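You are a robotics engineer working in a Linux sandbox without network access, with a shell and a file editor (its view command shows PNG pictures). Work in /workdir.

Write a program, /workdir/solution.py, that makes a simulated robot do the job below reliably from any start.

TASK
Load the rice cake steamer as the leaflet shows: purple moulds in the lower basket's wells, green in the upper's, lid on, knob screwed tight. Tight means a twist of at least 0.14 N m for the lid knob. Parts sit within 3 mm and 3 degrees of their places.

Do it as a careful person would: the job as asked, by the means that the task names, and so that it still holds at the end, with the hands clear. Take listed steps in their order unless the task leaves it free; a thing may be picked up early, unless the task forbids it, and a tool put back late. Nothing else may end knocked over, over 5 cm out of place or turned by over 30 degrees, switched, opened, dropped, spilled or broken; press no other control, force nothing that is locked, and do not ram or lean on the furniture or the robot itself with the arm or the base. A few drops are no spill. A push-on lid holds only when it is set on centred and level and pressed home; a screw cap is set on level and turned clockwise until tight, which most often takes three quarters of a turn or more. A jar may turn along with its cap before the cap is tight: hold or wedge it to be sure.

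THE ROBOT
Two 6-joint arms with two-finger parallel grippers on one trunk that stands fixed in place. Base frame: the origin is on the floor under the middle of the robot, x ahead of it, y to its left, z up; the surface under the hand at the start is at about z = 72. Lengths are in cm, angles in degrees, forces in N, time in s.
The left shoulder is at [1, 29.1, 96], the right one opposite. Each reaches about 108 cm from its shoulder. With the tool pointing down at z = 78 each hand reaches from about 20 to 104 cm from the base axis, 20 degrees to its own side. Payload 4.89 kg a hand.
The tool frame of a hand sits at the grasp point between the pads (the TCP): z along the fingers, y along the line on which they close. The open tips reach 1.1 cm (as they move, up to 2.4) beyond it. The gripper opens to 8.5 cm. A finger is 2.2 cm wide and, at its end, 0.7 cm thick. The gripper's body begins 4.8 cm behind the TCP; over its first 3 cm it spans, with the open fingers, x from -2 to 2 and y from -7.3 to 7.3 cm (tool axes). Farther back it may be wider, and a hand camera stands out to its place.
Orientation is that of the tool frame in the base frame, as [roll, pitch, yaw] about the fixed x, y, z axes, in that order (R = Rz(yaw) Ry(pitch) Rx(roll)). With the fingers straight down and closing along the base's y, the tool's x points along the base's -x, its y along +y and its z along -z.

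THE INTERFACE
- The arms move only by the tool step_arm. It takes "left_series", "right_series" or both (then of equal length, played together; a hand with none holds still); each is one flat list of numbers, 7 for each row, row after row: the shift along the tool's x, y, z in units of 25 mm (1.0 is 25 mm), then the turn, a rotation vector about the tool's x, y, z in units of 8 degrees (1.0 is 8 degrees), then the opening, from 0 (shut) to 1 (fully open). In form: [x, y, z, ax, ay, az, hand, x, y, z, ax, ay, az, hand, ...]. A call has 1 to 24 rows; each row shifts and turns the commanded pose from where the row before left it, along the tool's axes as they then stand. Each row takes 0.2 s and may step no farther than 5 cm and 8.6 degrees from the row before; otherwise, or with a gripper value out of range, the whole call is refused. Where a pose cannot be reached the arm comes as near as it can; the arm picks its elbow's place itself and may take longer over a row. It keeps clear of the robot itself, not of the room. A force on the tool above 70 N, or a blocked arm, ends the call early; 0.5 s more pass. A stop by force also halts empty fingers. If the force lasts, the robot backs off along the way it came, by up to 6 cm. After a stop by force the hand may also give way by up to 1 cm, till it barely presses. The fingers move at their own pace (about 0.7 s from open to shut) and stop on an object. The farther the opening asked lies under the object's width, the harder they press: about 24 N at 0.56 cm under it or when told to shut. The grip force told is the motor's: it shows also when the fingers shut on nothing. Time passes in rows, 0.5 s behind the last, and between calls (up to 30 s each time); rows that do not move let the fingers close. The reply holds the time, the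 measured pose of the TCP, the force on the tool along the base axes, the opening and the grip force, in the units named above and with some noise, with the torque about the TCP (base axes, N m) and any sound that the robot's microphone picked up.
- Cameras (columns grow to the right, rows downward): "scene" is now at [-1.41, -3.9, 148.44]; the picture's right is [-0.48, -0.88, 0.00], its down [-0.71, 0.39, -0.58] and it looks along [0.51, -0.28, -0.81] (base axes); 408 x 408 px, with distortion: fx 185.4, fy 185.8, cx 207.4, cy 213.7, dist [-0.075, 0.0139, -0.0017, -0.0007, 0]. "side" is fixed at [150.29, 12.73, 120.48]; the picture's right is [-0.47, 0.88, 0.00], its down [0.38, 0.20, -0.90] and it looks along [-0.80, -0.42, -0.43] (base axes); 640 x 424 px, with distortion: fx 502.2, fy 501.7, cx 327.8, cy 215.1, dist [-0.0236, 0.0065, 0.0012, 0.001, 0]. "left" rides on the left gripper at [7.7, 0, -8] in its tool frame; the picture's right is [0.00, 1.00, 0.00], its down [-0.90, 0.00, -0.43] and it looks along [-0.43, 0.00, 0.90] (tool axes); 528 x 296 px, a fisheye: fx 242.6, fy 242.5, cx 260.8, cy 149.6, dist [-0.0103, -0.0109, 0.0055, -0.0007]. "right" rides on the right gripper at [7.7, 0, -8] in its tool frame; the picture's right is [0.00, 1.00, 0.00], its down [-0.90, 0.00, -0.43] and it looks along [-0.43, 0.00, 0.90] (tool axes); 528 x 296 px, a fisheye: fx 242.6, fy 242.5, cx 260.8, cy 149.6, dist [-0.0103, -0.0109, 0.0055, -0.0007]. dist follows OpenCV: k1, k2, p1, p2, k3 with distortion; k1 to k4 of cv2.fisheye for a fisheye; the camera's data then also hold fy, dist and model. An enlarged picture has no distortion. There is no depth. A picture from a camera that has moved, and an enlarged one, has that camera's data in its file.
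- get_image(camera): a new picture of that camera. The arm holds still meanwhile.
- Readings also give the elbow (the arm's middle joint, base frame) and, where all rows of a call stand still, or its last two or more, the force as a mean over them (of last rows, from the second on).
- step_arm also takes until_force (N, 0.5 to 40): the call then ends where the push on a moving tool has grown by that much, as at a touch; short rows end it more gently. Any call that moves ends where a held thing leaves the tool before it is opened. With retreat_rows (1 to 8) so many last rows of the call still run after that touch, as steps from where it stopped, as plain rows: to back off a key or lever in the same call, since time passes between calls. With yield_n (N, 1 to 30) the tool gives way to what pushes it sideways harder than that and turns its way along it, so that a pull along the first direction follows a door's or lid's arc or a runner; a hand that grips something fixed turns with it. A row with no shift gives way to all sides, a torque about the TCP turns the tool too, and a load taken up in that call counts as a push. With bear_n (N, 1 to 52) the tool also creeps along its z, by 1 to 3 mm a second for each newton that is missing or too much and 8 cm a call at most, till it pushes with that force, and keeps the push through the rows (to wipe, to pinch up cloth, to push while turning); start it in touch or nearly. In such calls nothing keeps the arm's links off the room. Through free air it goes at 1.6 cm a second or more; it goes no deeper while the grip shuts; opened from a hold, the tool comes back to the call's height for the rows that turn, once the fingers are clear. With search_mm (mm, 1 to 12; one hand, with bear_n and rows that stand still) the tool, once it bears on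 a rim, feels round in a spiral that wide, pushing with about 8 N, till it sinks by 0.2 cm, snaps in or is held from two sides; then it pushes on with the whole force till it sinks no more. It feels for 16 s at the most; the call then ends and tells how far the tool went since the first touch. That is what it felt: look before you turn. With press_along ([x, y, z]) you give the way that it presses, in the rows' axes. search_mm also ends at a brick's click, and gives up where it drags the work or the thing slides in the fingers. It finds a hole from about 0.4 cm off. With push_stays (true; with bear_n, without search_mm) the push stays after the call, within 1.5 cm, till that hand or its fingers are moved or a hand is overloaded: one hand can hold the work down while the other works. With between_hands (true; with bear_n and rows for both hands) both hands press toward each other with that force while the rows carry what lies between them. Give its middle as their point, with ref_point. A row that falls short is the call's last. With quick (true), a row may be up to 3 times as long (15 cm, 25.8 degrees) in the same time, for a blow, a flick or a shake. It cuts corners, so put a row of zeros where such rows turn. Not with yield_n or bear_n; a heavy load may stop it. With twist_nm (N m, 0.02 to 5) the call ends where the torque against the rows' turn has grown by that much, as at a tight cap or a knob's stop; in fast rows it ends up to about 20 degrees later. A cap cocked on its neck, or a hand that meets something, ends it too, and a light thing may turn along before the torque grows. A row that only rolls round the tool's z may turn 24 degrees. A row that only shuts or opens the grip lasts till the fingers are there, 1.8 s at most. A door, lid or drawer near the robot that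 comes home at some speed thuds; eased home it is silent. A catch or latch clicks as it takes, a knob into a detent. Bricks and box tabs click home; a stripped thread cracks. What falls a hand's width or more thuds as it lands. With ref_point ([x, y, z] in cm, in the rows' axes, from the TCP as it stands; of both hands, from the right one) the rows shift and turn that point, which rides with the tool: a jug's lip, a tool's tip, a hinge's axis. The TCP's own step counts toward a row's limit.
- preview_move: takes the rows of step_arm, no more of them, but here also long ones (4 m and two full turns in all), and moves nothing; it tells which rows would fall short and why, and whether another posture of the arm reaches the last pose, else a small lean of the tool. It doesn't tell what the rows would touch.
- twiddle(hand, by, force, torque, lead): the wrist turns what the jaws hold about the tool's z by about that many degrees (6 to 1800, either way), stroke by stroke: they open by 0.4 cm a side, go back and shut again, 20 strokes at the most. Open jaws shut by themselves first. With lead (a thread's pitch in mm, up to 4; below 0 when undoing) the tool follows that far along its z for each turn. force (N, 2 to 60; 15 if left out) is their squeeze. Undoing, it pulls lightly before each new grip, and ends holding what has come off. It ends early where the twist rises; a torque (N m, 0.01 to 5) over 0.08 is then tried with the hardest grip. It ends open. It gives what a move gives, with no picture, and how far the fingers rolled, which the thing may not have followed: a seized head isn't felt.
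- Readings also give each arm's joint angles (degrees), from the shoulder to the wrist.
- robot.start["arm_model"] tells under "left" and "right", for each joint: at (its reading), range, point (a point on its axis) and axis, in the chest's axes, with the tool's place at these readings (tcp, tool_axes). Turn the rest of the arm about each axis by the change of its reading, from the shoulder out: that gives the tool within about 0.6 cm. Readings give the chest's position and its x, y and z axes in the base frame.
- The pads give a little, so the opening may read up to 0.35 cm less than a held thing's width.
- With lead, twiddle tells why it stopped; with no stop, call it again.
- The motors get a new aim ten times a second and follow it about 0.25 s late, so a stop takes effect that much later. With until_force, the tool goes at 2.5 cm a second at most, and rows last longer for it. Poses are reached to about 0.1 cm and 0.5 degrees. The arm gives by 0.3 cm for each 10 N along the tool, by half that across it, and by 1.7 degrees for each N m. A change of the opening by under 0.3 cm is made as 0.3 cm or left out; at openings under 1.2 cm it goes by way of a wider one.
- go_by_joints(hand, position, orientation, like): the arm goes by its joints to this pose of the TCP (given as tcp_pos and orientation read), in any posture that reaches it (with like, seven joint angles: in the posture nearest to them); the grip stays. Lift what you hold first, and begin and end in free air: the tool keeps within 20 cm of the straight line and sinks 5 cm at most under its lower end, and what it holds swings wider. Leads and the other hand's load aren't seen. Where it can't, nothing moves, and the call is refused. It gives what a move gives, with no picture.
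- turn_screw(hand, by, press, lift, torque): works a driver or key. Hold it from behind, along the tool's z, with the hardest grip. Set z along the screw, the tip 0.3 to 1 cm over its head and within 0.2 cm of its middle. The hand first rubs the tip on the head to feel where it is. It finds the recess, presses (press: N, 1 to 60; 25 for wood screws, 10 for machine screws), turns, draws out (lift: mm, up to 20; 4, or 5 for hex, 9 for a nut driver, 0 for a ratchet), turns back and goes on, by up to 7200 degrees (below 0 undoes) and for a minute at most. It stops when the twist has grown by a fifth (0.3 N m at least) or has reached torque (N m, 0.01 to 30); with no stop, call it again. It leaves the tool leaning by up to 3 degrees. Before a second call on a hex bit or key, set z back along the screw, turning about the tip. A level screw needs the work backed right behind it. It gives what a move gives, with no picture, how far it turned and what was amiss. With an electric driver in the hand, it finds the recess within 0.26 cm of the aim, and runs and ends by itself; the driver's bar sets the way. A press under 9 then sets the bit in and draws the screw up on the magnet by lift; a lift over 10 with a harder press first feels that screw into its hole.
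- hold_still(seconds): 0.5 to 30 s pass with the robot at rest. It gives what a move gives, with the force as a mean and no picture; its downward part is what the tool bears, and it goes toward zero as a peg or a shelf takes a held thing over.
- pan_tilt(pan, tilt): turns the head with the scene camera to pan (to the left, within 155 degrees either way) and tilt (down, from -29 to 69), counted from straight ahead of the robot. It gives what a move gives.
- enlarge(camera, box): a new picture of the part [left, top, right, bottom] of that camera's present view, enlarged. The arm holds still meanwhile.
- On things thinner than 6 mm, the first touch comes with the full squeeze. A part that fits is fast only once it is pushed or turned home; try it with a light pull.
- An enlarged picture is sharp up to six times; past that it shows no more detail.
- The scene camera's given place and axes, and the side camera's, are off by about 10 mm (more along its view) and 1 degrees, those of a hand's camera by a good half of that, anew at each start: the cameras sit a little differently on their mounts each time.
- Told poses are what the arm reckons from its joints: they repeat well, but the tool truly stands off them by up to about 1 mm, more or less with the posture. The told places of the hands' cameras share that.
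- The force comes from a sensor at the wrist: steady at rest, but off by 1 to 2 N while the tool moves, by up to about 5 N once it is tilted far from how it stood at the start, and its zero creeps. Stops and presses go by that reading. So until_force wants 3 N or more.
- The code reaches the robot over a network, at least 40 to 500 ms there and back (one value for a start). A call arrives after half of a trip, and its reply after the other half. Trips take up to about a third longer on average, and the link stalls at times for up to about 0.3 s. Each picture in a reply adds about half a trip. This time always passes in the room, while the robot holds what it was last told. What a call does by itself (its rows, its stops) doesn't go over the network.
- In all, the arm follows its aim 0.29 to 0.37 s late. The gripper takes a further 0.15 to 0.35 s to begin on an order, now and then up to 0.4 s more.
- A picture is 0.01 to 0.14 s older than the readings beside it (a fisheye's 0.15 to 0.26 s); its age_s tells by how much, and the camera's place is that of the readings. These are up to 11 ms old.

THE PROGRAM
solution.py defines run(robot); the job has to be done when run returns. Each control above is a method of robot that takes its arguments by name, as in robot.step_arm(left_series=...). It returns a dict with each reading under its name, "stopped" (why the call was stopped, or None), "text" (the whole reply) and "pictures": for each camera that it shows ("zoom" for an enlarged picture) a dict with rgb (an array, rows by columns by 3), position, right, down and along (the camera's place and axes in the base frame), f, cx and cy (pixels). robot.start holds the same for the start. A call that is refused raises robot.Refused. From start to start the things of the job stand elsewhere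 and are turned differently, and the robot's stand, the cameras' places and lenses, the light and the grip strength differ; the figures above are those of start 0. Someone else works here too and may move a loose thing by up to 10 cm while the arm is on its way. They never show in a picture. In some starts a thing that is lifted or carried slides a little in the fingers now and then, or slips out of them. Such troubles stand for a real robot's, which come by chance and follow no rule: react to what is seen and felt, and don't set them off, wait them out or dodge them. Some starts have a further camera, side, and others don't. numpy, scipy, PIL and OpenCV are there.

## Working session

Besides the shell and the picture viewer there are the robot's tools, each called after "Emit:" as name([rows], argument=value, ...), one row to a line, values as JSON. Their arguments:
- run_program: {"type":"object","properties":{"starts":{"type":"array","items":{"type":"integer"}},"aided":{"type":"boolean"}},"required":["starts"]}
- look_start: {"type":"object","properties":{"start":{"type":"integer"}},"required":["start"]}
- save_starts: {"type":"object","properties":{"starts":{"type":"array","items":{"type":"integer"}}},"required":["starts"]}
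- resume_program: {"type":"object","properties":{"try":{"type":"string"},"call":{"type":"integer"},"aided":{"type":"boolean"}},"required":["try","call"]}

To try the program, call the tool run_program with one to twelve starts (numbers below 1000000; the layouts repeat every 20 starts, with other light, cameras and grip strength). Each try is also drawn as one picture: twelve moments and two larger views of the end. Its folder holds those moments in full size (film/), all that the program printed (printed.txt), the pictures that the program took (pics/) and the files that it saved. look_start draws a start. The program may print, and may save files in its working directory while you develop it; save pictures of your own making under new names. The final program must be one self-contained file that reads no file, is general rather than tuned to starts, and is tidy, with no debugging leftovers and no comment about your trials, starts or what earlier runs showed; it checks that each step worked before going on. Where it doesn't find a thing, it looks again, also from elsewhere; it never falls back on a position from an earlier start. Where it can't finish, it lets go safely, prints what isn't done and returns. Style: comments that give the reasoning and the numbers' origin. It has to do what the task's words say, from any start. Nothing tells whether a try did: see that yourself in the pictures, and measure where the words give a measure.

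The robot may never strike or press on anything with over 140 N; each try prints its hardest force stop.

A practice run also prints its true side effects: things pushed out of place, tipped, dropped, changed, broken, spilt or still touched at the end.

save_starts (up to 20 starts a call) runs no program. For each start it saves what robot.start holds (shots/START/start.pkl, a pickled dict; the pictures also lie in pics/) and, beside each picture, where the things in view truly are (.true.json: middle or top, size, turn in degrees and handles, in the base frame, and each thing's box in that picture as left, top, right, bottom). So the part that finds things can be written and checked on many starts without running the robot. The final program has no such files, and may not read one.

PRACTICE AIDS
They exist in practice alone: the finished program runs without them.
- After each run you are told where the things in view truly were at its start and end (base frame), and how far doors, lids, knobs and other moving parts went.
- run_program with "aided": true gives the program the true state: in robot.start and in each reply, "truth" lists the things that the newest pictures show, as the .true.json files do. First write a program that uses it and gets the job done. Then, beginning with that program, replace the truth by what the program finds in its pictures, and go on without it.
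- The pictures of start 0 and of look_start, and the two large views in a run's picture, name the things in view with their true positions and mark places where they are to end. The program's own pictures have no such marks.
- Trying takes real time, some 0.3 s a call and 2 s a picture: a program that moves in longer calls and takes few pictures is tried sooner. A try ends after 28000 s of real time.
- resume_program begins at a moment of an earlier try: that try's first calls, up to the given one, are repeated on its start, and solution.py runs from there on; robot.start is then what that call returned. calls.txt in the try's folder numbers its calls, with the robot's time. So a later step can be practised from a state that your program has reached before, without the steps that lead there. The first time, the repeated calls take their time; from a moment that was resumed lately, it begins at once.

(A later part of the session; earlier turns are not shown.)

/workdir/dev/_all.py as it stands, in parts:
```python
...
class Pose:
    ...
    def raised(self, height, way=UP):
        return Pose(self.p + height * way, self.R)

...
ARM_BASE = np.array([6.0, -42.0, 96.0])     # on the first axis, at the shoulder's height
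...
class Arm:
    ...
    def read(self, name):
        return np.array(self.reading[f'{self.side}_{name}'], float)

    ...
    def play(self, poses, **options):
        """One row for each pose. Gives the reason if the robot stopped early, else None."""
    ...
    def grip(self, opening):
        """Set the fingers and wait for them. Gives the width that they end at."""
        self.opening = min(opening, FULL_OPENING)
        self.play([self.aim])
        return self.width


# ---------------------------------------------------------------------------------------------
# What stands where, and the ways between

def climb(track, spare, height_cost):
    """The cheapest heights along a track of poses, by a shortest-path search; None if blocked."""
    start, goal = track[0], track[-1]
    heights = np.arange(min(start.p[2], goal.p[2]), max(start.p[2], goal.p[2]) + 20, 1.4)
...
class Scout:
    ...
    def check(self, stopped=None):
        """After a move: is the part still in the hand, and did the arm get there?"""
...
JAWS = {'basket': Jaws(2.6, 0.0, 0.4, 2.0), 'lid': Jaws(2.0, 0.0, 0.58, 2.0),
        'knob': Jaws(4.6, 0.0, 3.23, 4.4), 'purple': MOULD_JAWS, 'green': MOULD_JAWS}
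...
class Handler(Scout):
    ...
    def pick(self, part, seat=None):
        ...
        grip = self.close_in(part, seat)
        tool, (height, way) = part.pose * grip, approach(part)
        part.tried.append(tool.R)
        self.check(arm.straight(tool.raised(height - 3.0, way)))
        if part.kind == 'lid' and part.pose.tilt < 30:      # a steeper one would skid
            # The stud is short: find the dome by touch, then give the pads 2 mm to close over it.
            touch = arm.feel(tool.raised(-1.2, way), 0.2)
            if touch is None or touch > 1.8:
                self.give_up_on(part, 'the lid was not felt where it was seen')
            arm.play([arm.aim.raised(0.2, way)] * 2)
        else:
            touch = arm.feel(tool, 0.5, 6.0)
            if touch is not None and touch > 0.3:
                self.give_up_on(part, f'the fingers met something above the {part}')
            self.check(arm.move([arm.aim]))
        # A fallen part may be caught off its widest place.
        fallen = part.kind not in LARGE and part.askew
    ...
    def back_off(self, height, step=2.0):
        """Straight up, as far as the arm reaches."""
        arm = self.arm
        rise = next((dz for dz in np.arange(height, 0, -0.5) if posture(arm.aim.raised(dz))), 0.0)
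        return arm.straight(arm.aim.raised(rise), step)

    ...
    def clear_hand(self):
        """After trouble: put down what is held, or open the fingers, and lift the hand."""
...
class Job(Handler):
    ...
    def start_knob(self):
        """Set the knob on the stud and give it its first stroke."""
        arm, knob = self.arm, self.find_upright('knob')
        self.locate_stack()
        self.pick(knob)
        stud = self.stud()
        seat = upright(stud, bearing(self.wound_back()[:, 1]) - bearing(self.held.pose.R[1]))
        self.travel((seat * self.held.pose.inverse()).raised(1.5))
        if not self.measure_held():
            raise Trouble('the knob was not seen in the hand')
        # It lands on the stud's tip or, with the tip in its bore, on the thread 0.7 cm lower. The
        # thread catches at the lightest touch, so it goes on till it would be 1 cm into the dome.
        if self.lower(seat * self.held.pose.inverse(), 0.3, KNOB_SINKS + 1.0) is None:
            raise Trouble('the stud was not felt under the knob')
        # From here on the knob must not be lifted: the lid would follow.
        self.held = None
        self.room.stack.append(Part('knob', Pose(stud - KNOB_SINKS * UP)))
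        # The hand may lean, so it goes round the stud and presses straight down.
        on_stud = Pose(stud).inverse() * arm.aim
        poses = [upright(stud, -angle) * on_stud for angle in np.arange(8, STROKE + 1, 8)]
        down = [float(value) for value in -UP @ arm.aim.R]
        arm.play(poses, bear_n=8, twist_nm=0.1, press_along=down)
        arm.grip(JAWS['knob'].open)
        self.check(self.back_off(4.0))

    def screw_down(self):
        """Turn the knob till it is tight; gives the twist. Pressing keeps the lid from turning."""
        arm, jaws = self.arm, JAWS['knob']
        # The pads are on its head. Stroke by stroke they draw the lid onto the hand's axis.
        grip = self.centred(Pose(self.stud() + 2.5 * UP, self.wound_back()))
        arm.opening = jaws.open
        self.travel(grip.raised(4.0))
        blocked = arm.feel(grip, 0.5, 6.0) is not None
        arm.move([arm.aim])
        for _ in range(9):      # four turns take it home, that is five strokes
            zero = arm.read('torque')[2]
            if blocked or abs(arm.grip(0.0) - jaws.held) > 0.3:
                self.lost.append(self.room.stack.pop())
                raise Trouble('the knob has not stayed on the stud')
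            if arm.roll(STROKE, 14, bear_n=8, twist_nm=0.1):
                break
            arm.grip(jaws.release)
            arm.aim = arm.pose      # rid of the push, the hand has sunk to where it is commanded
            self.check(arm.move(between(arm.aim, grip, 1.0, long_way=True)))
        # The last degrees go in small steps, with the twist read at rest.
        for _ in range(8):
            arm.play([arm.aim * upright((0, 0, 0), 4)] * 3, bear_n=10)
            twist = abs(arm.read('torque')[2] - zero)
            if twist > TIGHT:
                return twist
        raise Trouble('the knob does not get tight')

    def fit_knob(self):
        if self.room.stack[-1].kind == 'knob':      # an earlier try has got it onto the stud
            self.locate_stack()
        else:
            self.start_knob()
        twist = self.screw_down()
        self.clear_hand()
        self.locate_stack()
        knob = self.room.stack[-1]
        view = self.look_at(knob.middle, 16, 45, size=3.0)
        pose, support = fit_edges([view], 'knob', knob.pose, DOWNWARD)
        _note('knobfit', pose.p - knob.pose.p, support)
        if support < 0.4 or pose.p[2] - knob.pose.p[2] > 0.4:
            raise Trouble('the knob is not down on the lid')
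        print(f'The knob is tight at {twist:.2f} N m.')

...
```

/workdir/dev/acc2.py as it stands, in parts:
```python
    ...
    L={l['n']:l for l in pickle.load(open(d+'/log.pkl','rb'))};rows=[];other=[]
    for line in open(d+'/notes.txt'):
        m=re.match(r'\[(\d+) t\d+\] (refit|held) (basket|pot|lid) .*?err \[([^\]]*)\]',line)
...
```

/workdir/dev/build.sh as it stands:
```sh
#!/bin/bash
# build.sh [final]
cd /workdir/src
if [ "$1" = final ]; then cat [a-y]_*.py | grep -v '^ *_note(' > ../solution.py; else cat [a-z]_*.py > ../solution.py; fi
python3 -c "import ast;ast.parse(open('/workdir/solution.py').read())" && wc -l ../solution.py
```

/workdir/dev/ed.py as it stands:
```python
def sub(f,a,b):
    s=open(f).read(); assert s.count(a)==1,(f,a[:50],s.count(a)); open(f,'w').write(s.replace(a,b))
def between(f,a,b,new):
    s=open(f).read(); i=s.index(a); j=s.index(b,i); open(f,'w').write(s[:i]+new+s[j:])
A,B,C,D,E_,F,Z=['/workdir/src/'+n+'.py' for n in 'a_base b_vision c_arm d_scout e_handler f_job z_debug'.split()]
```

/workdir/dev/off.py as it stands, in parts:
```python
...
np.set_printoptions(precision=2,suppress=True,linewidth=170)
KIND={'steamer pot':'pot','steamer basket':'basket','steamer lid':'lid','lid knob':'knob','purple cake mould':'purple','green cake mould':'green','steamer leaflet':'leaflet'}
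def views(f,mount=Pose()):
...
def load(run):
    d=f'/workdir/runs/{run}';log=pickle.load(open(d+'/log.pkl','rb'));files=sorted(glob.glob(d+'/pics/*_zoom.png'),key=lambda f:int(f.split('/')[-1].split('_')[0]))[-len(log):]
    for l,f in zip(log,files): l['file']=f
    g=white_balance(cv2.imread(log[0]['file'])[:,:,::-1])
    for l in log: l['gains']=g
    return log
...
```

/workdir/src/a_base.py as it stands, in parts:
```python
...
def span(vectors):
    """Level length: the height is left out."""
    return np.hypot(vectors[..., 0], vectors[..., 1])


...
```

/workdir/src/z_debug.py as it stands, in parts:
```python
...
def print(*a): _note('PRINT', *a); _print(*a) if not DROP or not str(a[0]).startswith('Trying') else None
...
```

```bash
cd /workdir/runs; grep -n "bear_n" 040_start242/moves.txt | head -1; sed -n '/press_along/,$p' 040_start242/moves.txt | cut -c1-330 | head -42
```

```text
224:[300 t591.3] 24 {'bear_n': 8, 'twist_nm': 0.1, 'press_along': [-0.0017453283658983075, -0.003490646098658849, 0.9999923845803569]} dz -0.00 [72.02, -32.71, 91.58] F [0.9, 3.1, 7.9] T [-0.08, 0.08, 0.04] w 3.26 | right joints allow a turn about the tool's z of: [120.0, -220.0]
[300 t591.3] 24 {'bear_n': 8, 'twist_nm': 0.1, 'press_along': [-0.0017453283658983075, -0.003490646098658849, 0.9999923845803569]} dz -0.00 [72.02, -32.71, 91.58] F [0.9, 3.1, 7.9] T [-0.08, 0.08, 0.04] w 3.26 | right joints allow a turn about the tool's z of: [120.0, -220.0]
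[301 t594.3] 11 {'bear_n': 8, 'twist_nm': 0.1, 'press_along': [-0.0017453283658983075, -0.003490646098658849, 0.9999923845803569]} dz -0.00 [72.0, -32.72, 91.55] F [0.0, -0.9, 8.6] T [-0.15, -0.1, 0.03] w 3.26 | right joints allow a turn about the tool's z of: [30.0, -310.0]
[302 t596.2] 1 {} dz 0.00 [72.0, -32.72, 91.55] F [-0.8, 0.4, 0.3] T [-0.07, -0.12, 0.0] w 4.59 | right joints allow a turn about the tool's z of: [30.0, -310.0]
[303 t597.6] 3 {} dz -4.00 [71.84, -32.65, 95.18] F [-0.9, 1.1, 0.0] T [-0.16, -0.13, 0.01] w 4.59 | right joints allow a turn about the tool's z of: [30.0, -310.0]
[304 t603.7] 24 {} dz 0.08 [71.91, -32.66, 95.11] F [-1.0, 0.1, 0.2] T [-0.03, -0.14, 0.0] w 4.59 | right joints allow a turn about the tool's z of: [220.0, -120.0]
[305 t607.1] 13 {} dz 0.00 [71.91, -32.64, 95.11] F [-0.6, 0.1, -0.6] T [-0.02, -0.09, 0.01] w 4.59 | right joints allow a turn about the tool's z of: [310.0, -30.0]
[306 t609.6] 8 {'until_force': 6.0} dz 3.91 [71.94, -32.7, 91.16] F [-0.5, 0.3, 0.5] T [-0.06, -0.08, 0.0] w 4.59 | right joints allow a turn about the tool's z of: [310.0, -30.0]
[307 t610.8] 2 {} dz 0.00 [71.95, -32.7, 91.19] F [-0.4, 0.5, 0.2] T [-0.09, -0.07, -0.01] w 4.59 | right joints allow a turn about the tool's z of: [310.0, -30.0]
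[308 t612.9] 1 {} dz 0.00 [71.95, -32.7, 91.19] F [-0.3, 0.5, 0.2] T [-0.11, -0.06, -0.01] w 3.29 | right joints allow a turn about the tool's z of: [310.0, -30.0]
[309 t620.5] 20 {'bear_n': 8, 'twist_nm': 0.1} dz 0.00 [71.94, -32.73, 91.11] F [-2.3, 0.3, 6.8] T [-0.07, -0.03, 0.03] w 3.29 | right joints allow a turn about the tool's z of: [30.0, -310.0]
[310 t622.4] 1 {} dz 0.00 [71.94, -32.73, 91.11] F [-0.5, 0.6, 0.6] T [-0.12, -0.06, 0.0] w 4.44 | right joints allow a turn about the tool's z of: [30.0, -310.0]
[311 t628.1] 24 {} dz -0.12 [71.93, -32.73, 91.05] F [-0.3, 0.6, -0.4] T [-0.09, -0.05, -0.01] w 4.44 | right joints allow a turn about the tool's z of: [220.0, -120.0]
[312 t631.3] 12 {} dz -0.06 [71.94, -32.72, 91.2] F [-1.2, 0.2, -0.1] T [-0.02, -0.17, 0.0] w 4.44 | right joints allow a turn about the tool's z of: [310.0, -30.0]
[313 t633.3] 1 {} dz 0.00 [71.94, -32.72, 91.21] F [-1.3, 0.4, 0.4] T [-0.07, -0.18, 0.0] w 3.26 | right joints allow a turn about the tool's z of: [310.0, -30.0]
[314 t638.2] 20 {'bear_n': 8, 'twist_nm': 0.1} dz 0.00 [71.97, -32.75, 91.11] F [-2.1, 0.4, 5.9] T [-0.06, -0.04, 0.0] w 3.26 | right joints allow a turn about the tool's z of: [30.0, -310.0]
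[315 t640.0] 1 {} dz 0.00 [71.97, -32.75, 91.11] F [-0.6, 0.7, -0.3] T [-0.1, -0.09, -0.03] w 4.4 | right joints allow a turn about the tool's z of: [30.0, -310.0]
[316 t645.7] 24 {} dz -0.12 [71.89, -32.7, 90.78] F [0.0, 0.4, 0.1] T [-0.09, -0.01, -0.01] w 4.4 | right joints allow a turn about the tool's z of: [220.0, -120.0]
[317 t649.1] 13 {} dz -0.06 [71.91, -32.72, 90.76] F [-0.7, 1.2, -0.1] T [-0.17, -0.12, 0.0] w 4.4 | right joints allow a turn about the tool's z of: [310.0, -30.0]
[318 t651.4] 1 {} dz 0.00 [71.92, -32.72, 90.77] F [-0.6, 1.2, 0.7] T [-0.19, -0.12, 0.0] w 3.26 | right joints allow a turn about the tool's z of: [310.0, -30.0]
[319 t657.0] 20 {'bear_n': 8, 'twist_nm': 0.1} dz 0.00 [71.95, -32.75, 90.68] F [-2.3, -0.4, 6.4] T [0.02, -0.05, 0.03] w 3.26 | right joints allow a turn about the tool's z of: [30.0, -310.0]
[320 t658.9] 1 {} dz 0.00 [71.95, -32.75, 90.68] F [-1.1, -0.1, 0.4] T [0.0, -0.14, 0.01] w 4.37 | right joints allow a turn about the tool's z of: [30.0, -310.0]
[321 t664.5] 24 {} dz -0.41 [71.93, -32.74, 90.85] F [-0.4, -0.3, -0.2] T [0.04, -0.07, -0.01] w 4.37 | right joints allow a turn about the tool's z of: [220.0, -120.0]
[322 t668.0] 13 {} dz -0.20 [71.92, -32.72, 91.07] F [-0.8, 0.0, 0.2] T [0.01, -0.12, 0.01] w 4.37 | right joints allow a turn about the tool's z of: [310.0, -30.0]
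[323 t670.1] 1 {} dz 0.00 [71.92, -32.72, 91.09] F [-1.1, -0.4, 0.3] T [0.04, -0.14, 0.01] w 3.29 | right joints allow a turn about the tool's z of: [310.0, -30.0]
[324 t674.9] 20 {'bear_n': 8, 'twist_nm': 0.1} dz 0.00 [71.93, -32.75, 91.04] F [-1.7, -0.3, 6.5] T [0.04, 0.03, 0.02] w 3.29 | right joints allow a turn about the tool's z of: [30.0, -310.0]
[325 t677.0] 1 {} dz 0.00 [71.93, -32.75, 91.04] F [0.1, -0.1, 0.3] T [-0.01, 0.01, -0.02] w 4.44 | right joints allow a turn about the tool's z of: [30.0, -310.0]
[326 t682.6] 24 {} dz -0.17 [71.93, -32.73, 91.0] F [-0.4, -0.4, 0.4] T [0.07, -0.05, -0.01] w 4.44 | right joints allow a turn about the tool's z of: [220.0, -120.0]
[327 t685.9] 12 {} dz -0.08 [71.92, -32.66, 91.04] F [-0.4, 0.1, 0.4] T [-0.02, -0.07, -0.01] w 4.44 | right joints allow a turn about the tool's z of: [310.0, -30.0]
[328 t688.1] 1 {} dz 0.00 [71.91, -32.66, 91.06] F [-0.7, 0.2, 0.7] T [-0.06, -0.09, 0.0] w 3.26 | right joints allow a turn about the tool's z of: [310.0, -30.0]
[329 t689.8] 20 {'bear_n': 8, 'twist_nm': 0.1} dz 0.00 [71.91, -32.69, 91.04] F [-0.7, 0.4, 1.2] T [-0.08, -0.09, -0.03] w 3.26 | right joints allow a turn about the tool's z of: [270.0, -70.0] / stopped in row 4 (right hand): the torque grew by the amount asked; the commanded pose is now the measured one
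[330 t691.2] 3 {'bear_n': 10} dz 0.00 [71.94, -32.68, 91.04] F [-1.9, 0.3, 10.6] T [-0.14, 0.09, 0.21] w 3.26 | right joints allow a turn about the tool's z of: [270.0, -80.0]
[331 t693.3] 1 {} dz 0.00 [71.94, -32.68, 91.04] F [-0.3, 0.8, 0.3] T [-0.14, -0.06, -0.01] w 4.48 | right joints allow a turn about the tool's z of: [270.0, -80.0]
[332 t695.1] 5 {} dz -8.00 [71.95, -32.69, 98.56] F [-0.7, 0.4, 0.2] T [-0.08, -0.1, -0.01] w 4.48 | right joints allow a turn about the tool's z of: [270.0, -80.0]
[333 t696.5] 2 {} dz -0.84 [71.97, -30.96, 99.42] F [-0.9, -0.1, 0.1] T [0.01, -0.13, 0.0] w 4.48 | right joints allow a turn about the tool's z of: [260.0, -80.0]
[335 t698.5] 3 {} dz 1.80 [72.05, -31.53, 97.57] F [-0.6, 0.1, -0.1] T [-0.02, -0.05, -0.03] w 4.48 | right joints allow a turn about the tool's z of: [270.0, -70.0]
[337 t700.3] 1 {} dz 0.00 [72.05, -31.51, 97.57] F [-0.5, 0.2, 0.1] T [-0.05, -0.04, -0.03] w 5.7 | right joints allow a turn about the tool's z of: [270.0, -70.0]
[338 t702.1] 5 {} dz -7.73 [72.0, -31.53, 105.55] F [-1.9, 0.8, 0.0] T [-0.15, -0.26, -0.09] w 5.7 | right joints allow a turn about the tool's z of: [270.0, -70.0]
[339 t703.8] 3 {} dz -2.33 [71.96, -31.52, 107.9] F [-1.3, -0.4, 0.6] T [-0.01, -0.14, -0.06] w 5.7 | right joints allow a turn about the tool's z of: [270.0, -70.0]
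```

```bash
cd /workdir/dev; cat > mv.py <<'E'
from off import *
for d in sorted(glob.glob('/workdir/runs/0[1-9]*_start*')):
    try: t=open(d+'/notes.txt').read();L=pickle.load(open(d+'/log.pkl','rb'))
    except: continue
    if not any(k in t for k in ('lid is not where','lid was not felt','missed the lid')): continue
    seq=[(l['n'],np.array(x['centre'])) for l in L if l['truth'] for x in l['truth'] if x['name']=='steamer lid']
    out=[]
    for (n0,a),(n1,b) in zip(seq,seq[1:]):
        if np.linalg.norm(a-b)>2: out.append((n1,a[:2],b[:2],round(np.linalg.norm(a-b),1),round(span(b-ARM_BASE),1)))
    print(d[-14:],out[:2])
E
python3 mv.py; sed -n 1,237p ../src/a_base.py | grep -n "PROFILE" -A22 | sed -n 1,75p
```

```text
uns/012_start3 []
uns/019_start1 [(120, array([109.2, -20. ]), array([100. , -20.2]), np.float64(10.0), np.float64(96.5)), (126, array([100. , -20.2]), array([100. , -20.2]), np.float64(4.0), np.float64(96.5))]
uns/020_start2 [(224, array([109.2, -17.6]), array([ 99.9, -18.7]), np.float64(9.4), np.float64(96.7)), (340, array([ 99.9, -18.7]), array([ 72. , -32.6]), np.float64(34.8), np.float64(66.7))]
uns/020_start3 [(174, array([108.7, -17.7]), array([100.1, -18.8]), np.float64(8.7), np.float64(96.9)), (291, array([100.1, -18.8]), array([ 96.1, -26.9]), np.float64(9.0), np.float64(91.4))]
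s/024_start123 [(138, array([108.7, -17.7]), array([100. , -18.8]), np.float64(8.8), np.float64(96.8)), (277, array([100. , -18.8]), array([ 73.7, -29.7]), np.float64(31.6), np.float64(68.8))]
s/029_start134 [(259, array([107. , -19.1]), array([ 98.2, -16.3]), np.float64(9.2), np.float64(95.7)), (285, array([ 98.2, -16.3]), array([ 93.4, -16.6]), np.float64(4.8), np.float64(91.0))]
s/030_start131 [(326, array([105.7, -19.2]), array([ 92.4, -21.8]), np.float64(13.6), np.float64(88.7))]
s/033_start204 [(129, array([107.2, -19.7]), array([113.3, -18.5]), np.float64(6.2), np.float64(109.8))]
s/033_start206 [(129, array([108.9, -18.6]), array([113.5, -17.6]), np.float64(4.7), np.float64(110.2))]
s/033_start209 [(129, array([107.6, -13.3]), array([113.4, -12.6]), np.float64(5.8), np.float64(111.4))]
s/034_start204 [(129, array([107.2, -19.7]), array([113.1, -18.1]), np.float64(6.1), np.float64(109.7))]
s/034_start206 [(129, array([108.9, -18.6]), array([113.4, -17.7]), np.float64(4.6), np.float64(110.1))]
s/034_start209 [(141, array([107.6, -13.3]), array([112.8, -10.8]), np.float64(5.8), np.float64(111.3))]
s/039_start243 [(125, array([108.7, -17.7]), array([ 98.7, -18. ]), np.float64(10.0), np.float64(95.8)), (249, array([ 98.7, -18. ]), array([ 72. , -32.8]), np.float64(34.6), np.float64(66.6))]
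s/040_start242 [(141, array([109.2, -17.7]), array([100.2, -19.3]), np.float64(9.1), np.float64(96.9)), (253, array([100.2, -19.3]), array([ 94.7, -20. ]), np.float64(5.5), np.float64(91.4))]
s/040_start244 [(237, array([107.2, -19.7]), array([112. , -17.9]), np.float64(5.1), np.float64(108.7))]
141:PROFILE = {'pot': (*UNDERSIDE, (PAN_RADIUS, 5.4)), 'basket': (*UNDERSIDE, (PAN_RADIUS, 4.8)),
142-           'lid': (*UNDERSIDE, (8.55, 0.95), (6.0, 1.85), (3.0, 2.5), (0.3, 3.9)),
143-           'knob': ((1.05, 0.0), (1.05, 1.1), (1.62, 1.55), (1.62, 2.45), (1.1, 2.7)),
144-           'purple': MOULD, 'green': MOULD}
145:RADIUS = {kind: max(radius for radius, _ in circles) for kind, circles in PROFILE.items()}
146:HEIGHT = {kind: circles[-1][1] for kind, circles in PROFILE.items()}
147-
148-
149-def steam_holes():
150-    """A hexagonal grid on the basket's floor, out to 7.2 cm, that keeps 2.3 cm from the wells."""
151-    holes = np.array([[(i + j % 2 / 2) * ROW_PITCH * 2 / 3 ** 0.5, j * ROW_PITCH, FLOOR]
152-                      for i, j in product(range(-12, 13), repeat=2)])
153-    return holes[(span(holes) < 7.2) & (span(holes[:, None] - WELLS).min(axis=1) > 2.28)]
154-
155-
156-HOLES = steam_holes()
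157-
158-# A circle on a part that shows as an edge, where `cue` rises (sign 1) or falls (-1) outward.
159-# It shows only where the line of sight passes inside or outside the listed (radius, height)s.
160-Edge = namedtuple('Edge', 'radius height cue sign inside outside', defaults=((), ()))
161-
162-
163-def mould_edges(colour):
164-    rim, lip, batter, foot = (1.95, 2.8), (1.74, 2.8), (1.66, 2.33), (1.32, 0.24)
165-    return [Edge(*rim, colour, -1, outside=[foot]),
166-            Edge(*foot, colour + ' wall', -1, outside=[rim]),
167-            Edge(*lip, colour + ' batter', -1, inside=[batter]),
168-            Edge(*batter, colour + ' batter', -1, inside=[lip])]
--
185:                      for radius, height in PROFILE[kind]])
186-    top = HEIGHT[kind] - HANDLE_DROP
187-    bar = box_corners((-HANDLE_END, HANDLE_END), (-HANDLE_WIDTH / 2, 0, HANDLE_WIDTH / 2),
188-                      (top - HANDLE_THICKNESS, top))
189-    return [body, bar] if kind in PANS else [body]
190-
191-
192-def hull(kind):
193-    return np.vstack(pieces(kind))
194-
195-
196-def name(kind):
197-    return kind + ' mould' * (kind in COLOURS)
198-
199-
200-class Part:
201-    def __init__(self, kind, pose, weight=0.0):
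202-        self.kind, self.pose = kind, pose
203-        self.weight = weight        # how good the sighting was that the pose comes from
204-        self.tried = []             # the hand's axes in the grips tried on it so far
205-
206-    def __str__(self):
207-        return name(self.kind)
```

```bash
cd /workdir/runs; grep -E "^\[(22[6-9]|23[0-6]) " 040_start244/moves.txt | cut -c1-330; grep -E "picked lid" 039_start244/notes.txt; cd ../dev; python3 - <<'E'
from off import *
L=load('040_start244')
for l in L:
    if 226<=l['n']<=238: print(l['n'],l['p'],l['R'][:,2],l['tag'],[ (t['centre'],t['yaw']) for t in l['truth'] if t['name']=='steamer lid'])
E
ls ../runs/040_start244/film; cat pv.py
```

```text
[226 t421.8] 21 {} dz 25.63 [106.63, -19.92, 82.63] F [-1.2, -0.7, -0.1] T [0.1, -0.17, -0.02] w 1.95 | right joints allow a turn about the tool's z of: [20.0, -330.0]
[228 t423.6] 3 {} dz 0.19 [107.0, -19.95, 82.67] F [-1.0, -0.6, 0.0] T [0.08, -0.15, -0.01] w 1.95 | right joints allow a turn about the tool's z of: [10.0, -340.0]
[230 t425.1] 3 {} dz 2.56 [106.99, -19.95, 79.65] F [-0.6, -0.5, 0.2] T [0.08, -0.09, 0.01] w 1.95 | right joints allow a turn about the tool's z of: [10.0, -340.0]
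[231 t429.2] 17 {'until_force': 4.0} dz 2.73 [107.0, -19.96, 77.01] F [-1.5, -0.4, 1.7] T [0.01, -0.05, -0.02] w 1.95 | right joints allow a turn about the tool's z of: [10.0, -340.0] / stopped in row 17 (right hand): the force on the tool changed by as much as was asked; the commanded pose now lies on the row's line, as far alo
[232 t430.3] 2 {} dz -0.17 [106.98, -19.95, 77.21] F [-1.2, -0.4, 0.1] T [0.07, -0.16, -0.01] w 1.95 | right joints allow a turn about the tool's z of: [10.0, -340.0]
[233 t431.6] 1 {} dz 0.00 [106.98, -19.95, 77.21] F [-1.2, -0.5, -0.2] T [0.08, -0.18, 0.0] w 0.0 | right joints allow a turn about the tool's z of: [10.0, -340.0]
[234 t433.4] 1 {} dz 0.00 [106.98, -19.95, 77.21] F [-1.1, -0.5, 0.1] T [0.07, -0.15, 0.0] w 2.01 | right joints allow a turn about the tool's z of: [10.0, -340.0]
[235 t435.1] 5 {} dz -6.36 [107.05, -19.96, 84.67] F [-0.9, -0.2, -0.7] T [0.07, -0.18, -0.04] w 2.01 | right joints allow a turn about the tool's z of: [10.0, -340.0]
[236 t437.2] 6 {} dz -17.29 [97.57, -25.47, 98.37] F [-0.9, -0.6, 0.3] T [0.08, -0.11, -0.03] w 8.52 | right joints allow a turn about the tool's z of: [20.0, -320.0]
[234 t435] picked lid [107.43 -19.77  72.05] err [ 0.23 -0.07  0.1 ] tilt 0.0/0 [-2.95  0.    4.87] 36.0 0.57
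227 [106.63 -19.92  82.63] [ 0.46  0.27 -0.85] pick/close_in [([107.2, -19.7, 73.9], -180.0)]
229 [107.   -19.95  82.67] [ 0.5   0.18 -0.85] pick/close_in [([107.2, -19.7, 73.9], -180.0)]
237 [ 97.57 -25.47  98.37] [ 0.44  0.25 -0.86] find/track_down [([112.0, -17.9, 73.9], 178.0)]
00_0s.png
01_28s.png
02_73s.png
03_99s.png
04_130s.png
05_163s.png
06_220s.png
07_276s.png
08_347s.png
09_430s.png
10_535s.png
11_636s.png
# pv.py run:n,n,n run:n ... -> m.png
from off import *
ims=[]
for a in sys.argv[1:]:
    run,ns=a.split(':');L=load(run)
    for n in map(int,ns.split(',')):
        l=min(L,key=lambda l:abs(l['n']-n));v=view(l);im=draw(v,l['pic']['rgb']);cv2.putText(im,f"{run[-3:]} {l['n']}",(5,40),0,1.3,(255,255,0),3);ims.append(im)
sheet(ims,4,w=340)
```

```bash
cd /workdir/runs; grep -E "picked lid|refit lid" 040_start242/notes.txt; grep -B2 -A3 -E "^\[[0-9]+ t[0-9.]+\] 1[67] \{'until_force': 4" 040_start242/moves.txt | cut -c1-230 | tail -22; grep -n "DOME_TOP" ../src/a_base.py
```

```text
[126 t267] refit lid err [0.07 0.15 0.04] tilt 0.0/0
[128 t269] refit lid err [0.08 0.17 0.04] tilt 0.0/0
[133 t278] picked lid [109.28 -17.53  71.99] err [0.08 0.17 0.04] tilt 0.0/0 [-3.19 -0.    4.57] 43.8 0.55
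[253 t504] refit lid None
[269 t532] refit lid err [-0.02  0.07  0.04] tilt 0.0/0
[274 t542] picked lid [ 94.68 -19.93  71.99] err [-0.02  0.07  0.04] tilt 0.0/0 [0.03 0.   5.39] 0.2 0.55
[285 t560] refit lid err [-0.03  0.07  0.04] tilt 0.0/0
[287 t561] refit lid err [-0.01  0.02  0.04] tilt 0.0/0
[334 t696] refit lid err [0.   0.1  0.04] tilt 0.0/0
[127 t268.7] 2 {} dz 0.33 [108.51, -18.06, 82.39] F [-0.6, -1.1, 2.5] T [-0.1, 0.26, 0.03] w 2.0 | right joints allow a turn about the tool's z of: [10.0, -330.0]
[129 t270.7] 3 {} dz 2.19 [108.56, -17.97, 79.32] F [-0.4, -1.4, 2.5] T [-0.05, 0.24, 0.08] w 2.0 | right joints allow a turn about the tool's z of: [10.0, -330.0]
[130 t274.1] 16 {'until_force': 4.0} dz 2.27 [108.57, -17.97, 77.27] F [-0.5, -2.1, 3.7] T [-0.03, 0.32, 0.14] w 2.0 | right joints allow a turn about the tool's z of: [10.0, -330.0] / stopped in row 13 (right hand): the force on 
[131 t275.4] 2 {} dz -0.14 [108.55, -17.98, 77.49] F [-0.4, -1.7, 2.5] T [-0.04, 0.25, 0.08] w 2.0 | right joints allow a turn about the tool's z of: [10.0, -330.0]
[132 t276.9] 1 {} dz 0.00 [108.56, -17.99, 77.5] F [-0.5, -2.3, 2.3] T [0.01, 0.18, 0.12] w 0.55 | right joints allow a turn about the tool's z of: [10.0, -330.0]
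[133 t278.5] 4 {} dz -3.24 [108.56, -17.97, 81.88] F [-0.6, -1.7, 1.3] T [-0.03, 0.24, 0.08] w 0.55 | right joints allow a turn about the tool's z of: [10.0, -330.0]
--
[135 t281.6] 2 {} dz 0.02 [99.54, -19.75, 81.51] F [-1.3, -1.7, 1.7] T [-0.06, 0.17, 0.01] w 0.55 | right joints allow a turn about the tool's z of: [20.0, -320.0]
[136 t283.5] 5 {'until_force': 6.0} dz 1.69 [99.62, -19.77, 79.18] F [-1.1, -1.8, 1.8] T [-0.08, 0.18, 0.01] w 0.55 | right joints allow a turn about the tool's z of: [20.0, -320.0]
[137 t287.3] 16 {'until_force': 4.0} dz 1.66 [99.61, -19.77, 77.48] F [-0.6, -1.6, 2.6] T [-0.06, 0.15, 0.07] w 0.55 | right joints allow a turn about the tool's z of: [20.0, -320.0] / stopped in row 15 (right hand): the force on 
[138 t288.7] 1 {} dz 0.00 [99.61, -19.77, 77.48] F [-1.1, -1.8, 2.6] T [-0.06, 0.18, 0.05] w 2.0 | right joints allow a turn about the tool's z of: [20.0, -320.0]
[139 t290.4] 4 {} dz -4.33 [99.61, -19.75, 83.47] F [-1.0, -1.0, 2.1] T [-0.12, 0.14, 0.0] w 2.0 | right joints allow a turn about the tool's z of: [20.0, -320.0]
[140 t292.8] 7 {} dz -17.95 [90.6, -24.8, 98.23] F [-0.1, -0.7, 1.7] T [-0.05, 0.17, 0.03] w 8.47 | right joints allow a turn about the tool's z of: [20.0, -320.0]
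--
[268 t532.0] 10 {} dz 17.24 [94.63, -19.88, 82.27] F [0.3, 0.2, 0.0] T [-0.05, 0.03, 0.01] w 2.0 | right joints allow a turn about the tool's z of: [290.0, -60.0]
[270 t533.9] 3 {} dz 2.99 [94.69, -19.96, 79.3] F [-0.5, 0.6, 0.5] T [-0.1, -0.06, -0.01] w 2.0 | right joints allow a turn about the tool's z of: [290.0, -60.0]
[271 t537.5] 17 {'until_force': 4.0} dz 3.21 [94.67, -19.95, 77.18] F [-0.2, 0.7, 1.1] T [-0.15, -0.02, 0.02] w 2.0 | right joints allow a turn about the tool's z of: [290.0, -60.0] / stopped in row 14 (right hand): the force on t
[272 t538.7] 2 {} dz -0.20 [94.66, -19.91, 77.39] F [-0.1, 0.7, -0.5] T [-0.13, -0.01, -0.01] w 2.0 | right joints allow a turn about the tool's z of: [290.0, -60.0]
[273 t540.4] 1 {} dz 0.00 [94.66, -19.92, 77.38] F [0.0, 0.5, 0.0] T [-0.09, -0.02, -0.01] w 0.55 | right joints allow a turn about the tool's z of: [290.0, -60.0]
[274 t542.0] 4 {} dz -4.50 [94.7, -19.93, 81.85] F [-0.2, 0.5, -0.8] T [-0.1, -0.03, -0.01] w 0.55 | right joints allow a turn about the tool's z of: [290.0, -60.0]
131:DOME_TOP = 2.7              # the lid without its stud
228:            rings = [(0, 0, 0, radius, 0, 1.5), (0, 0, 0, 6.5, 0, DOME_TOP), (0, 0, 0, 0.3, 0, height)]
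```

View /workdir/runs/040_start244/film/09_430s.png

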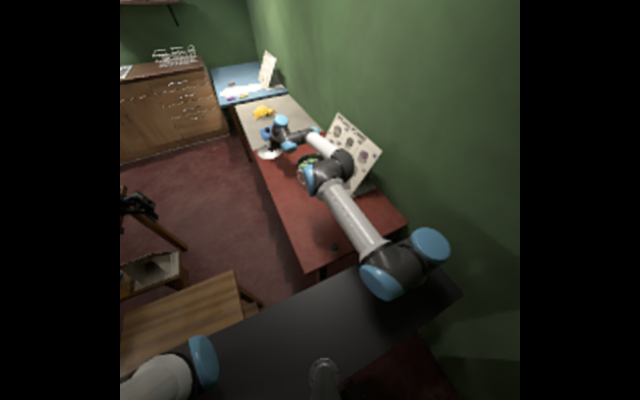

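```bash
cd /workdir/dev; cat > e52.py <<'E'
from ed import *
sub(C,"""        self.play([self.aim])
        return self.width
""","""        self.play([self.aim])
        return self.width

    def ease_off(self, opening):
        \"\"\"Open the fingers after a push. That leaves the commanded pose up to 6 mm under the tool,
        which shows only in a move; so the hand goes up by as much and takes its bearings anew.\"\"\"
        self.grip(opening)
        self.play([self.aim.raised(0.6)] * 2)
        self.aim = self.pose
""")
sub(F,"""        arm.grip(JAWS['knob'].open)
        self.check(self.back_off(4.0))
""","""        arm.ease_off(JAWS['knob'].open)
        self.check(self.back_off(4.0))
""")
sub(F,"""            arm.grip(jaws.release)
            arm.aim = arm.pose      # rid of the push, the hand has sunk to where it is commanded
""","""            arm.ease_off(jaws.release)
""")
sub(F,"""        twist = self.screw_down()
        self.clear_hand()
""","""        twist = self.screw_down()
        self.arm.ease_off(JAWS['knob'].open)
        self.check(self.back_off(8.0))
""")
E
python3 e52.py; ./build.sh
```

```text
2106 ../solution.py
```

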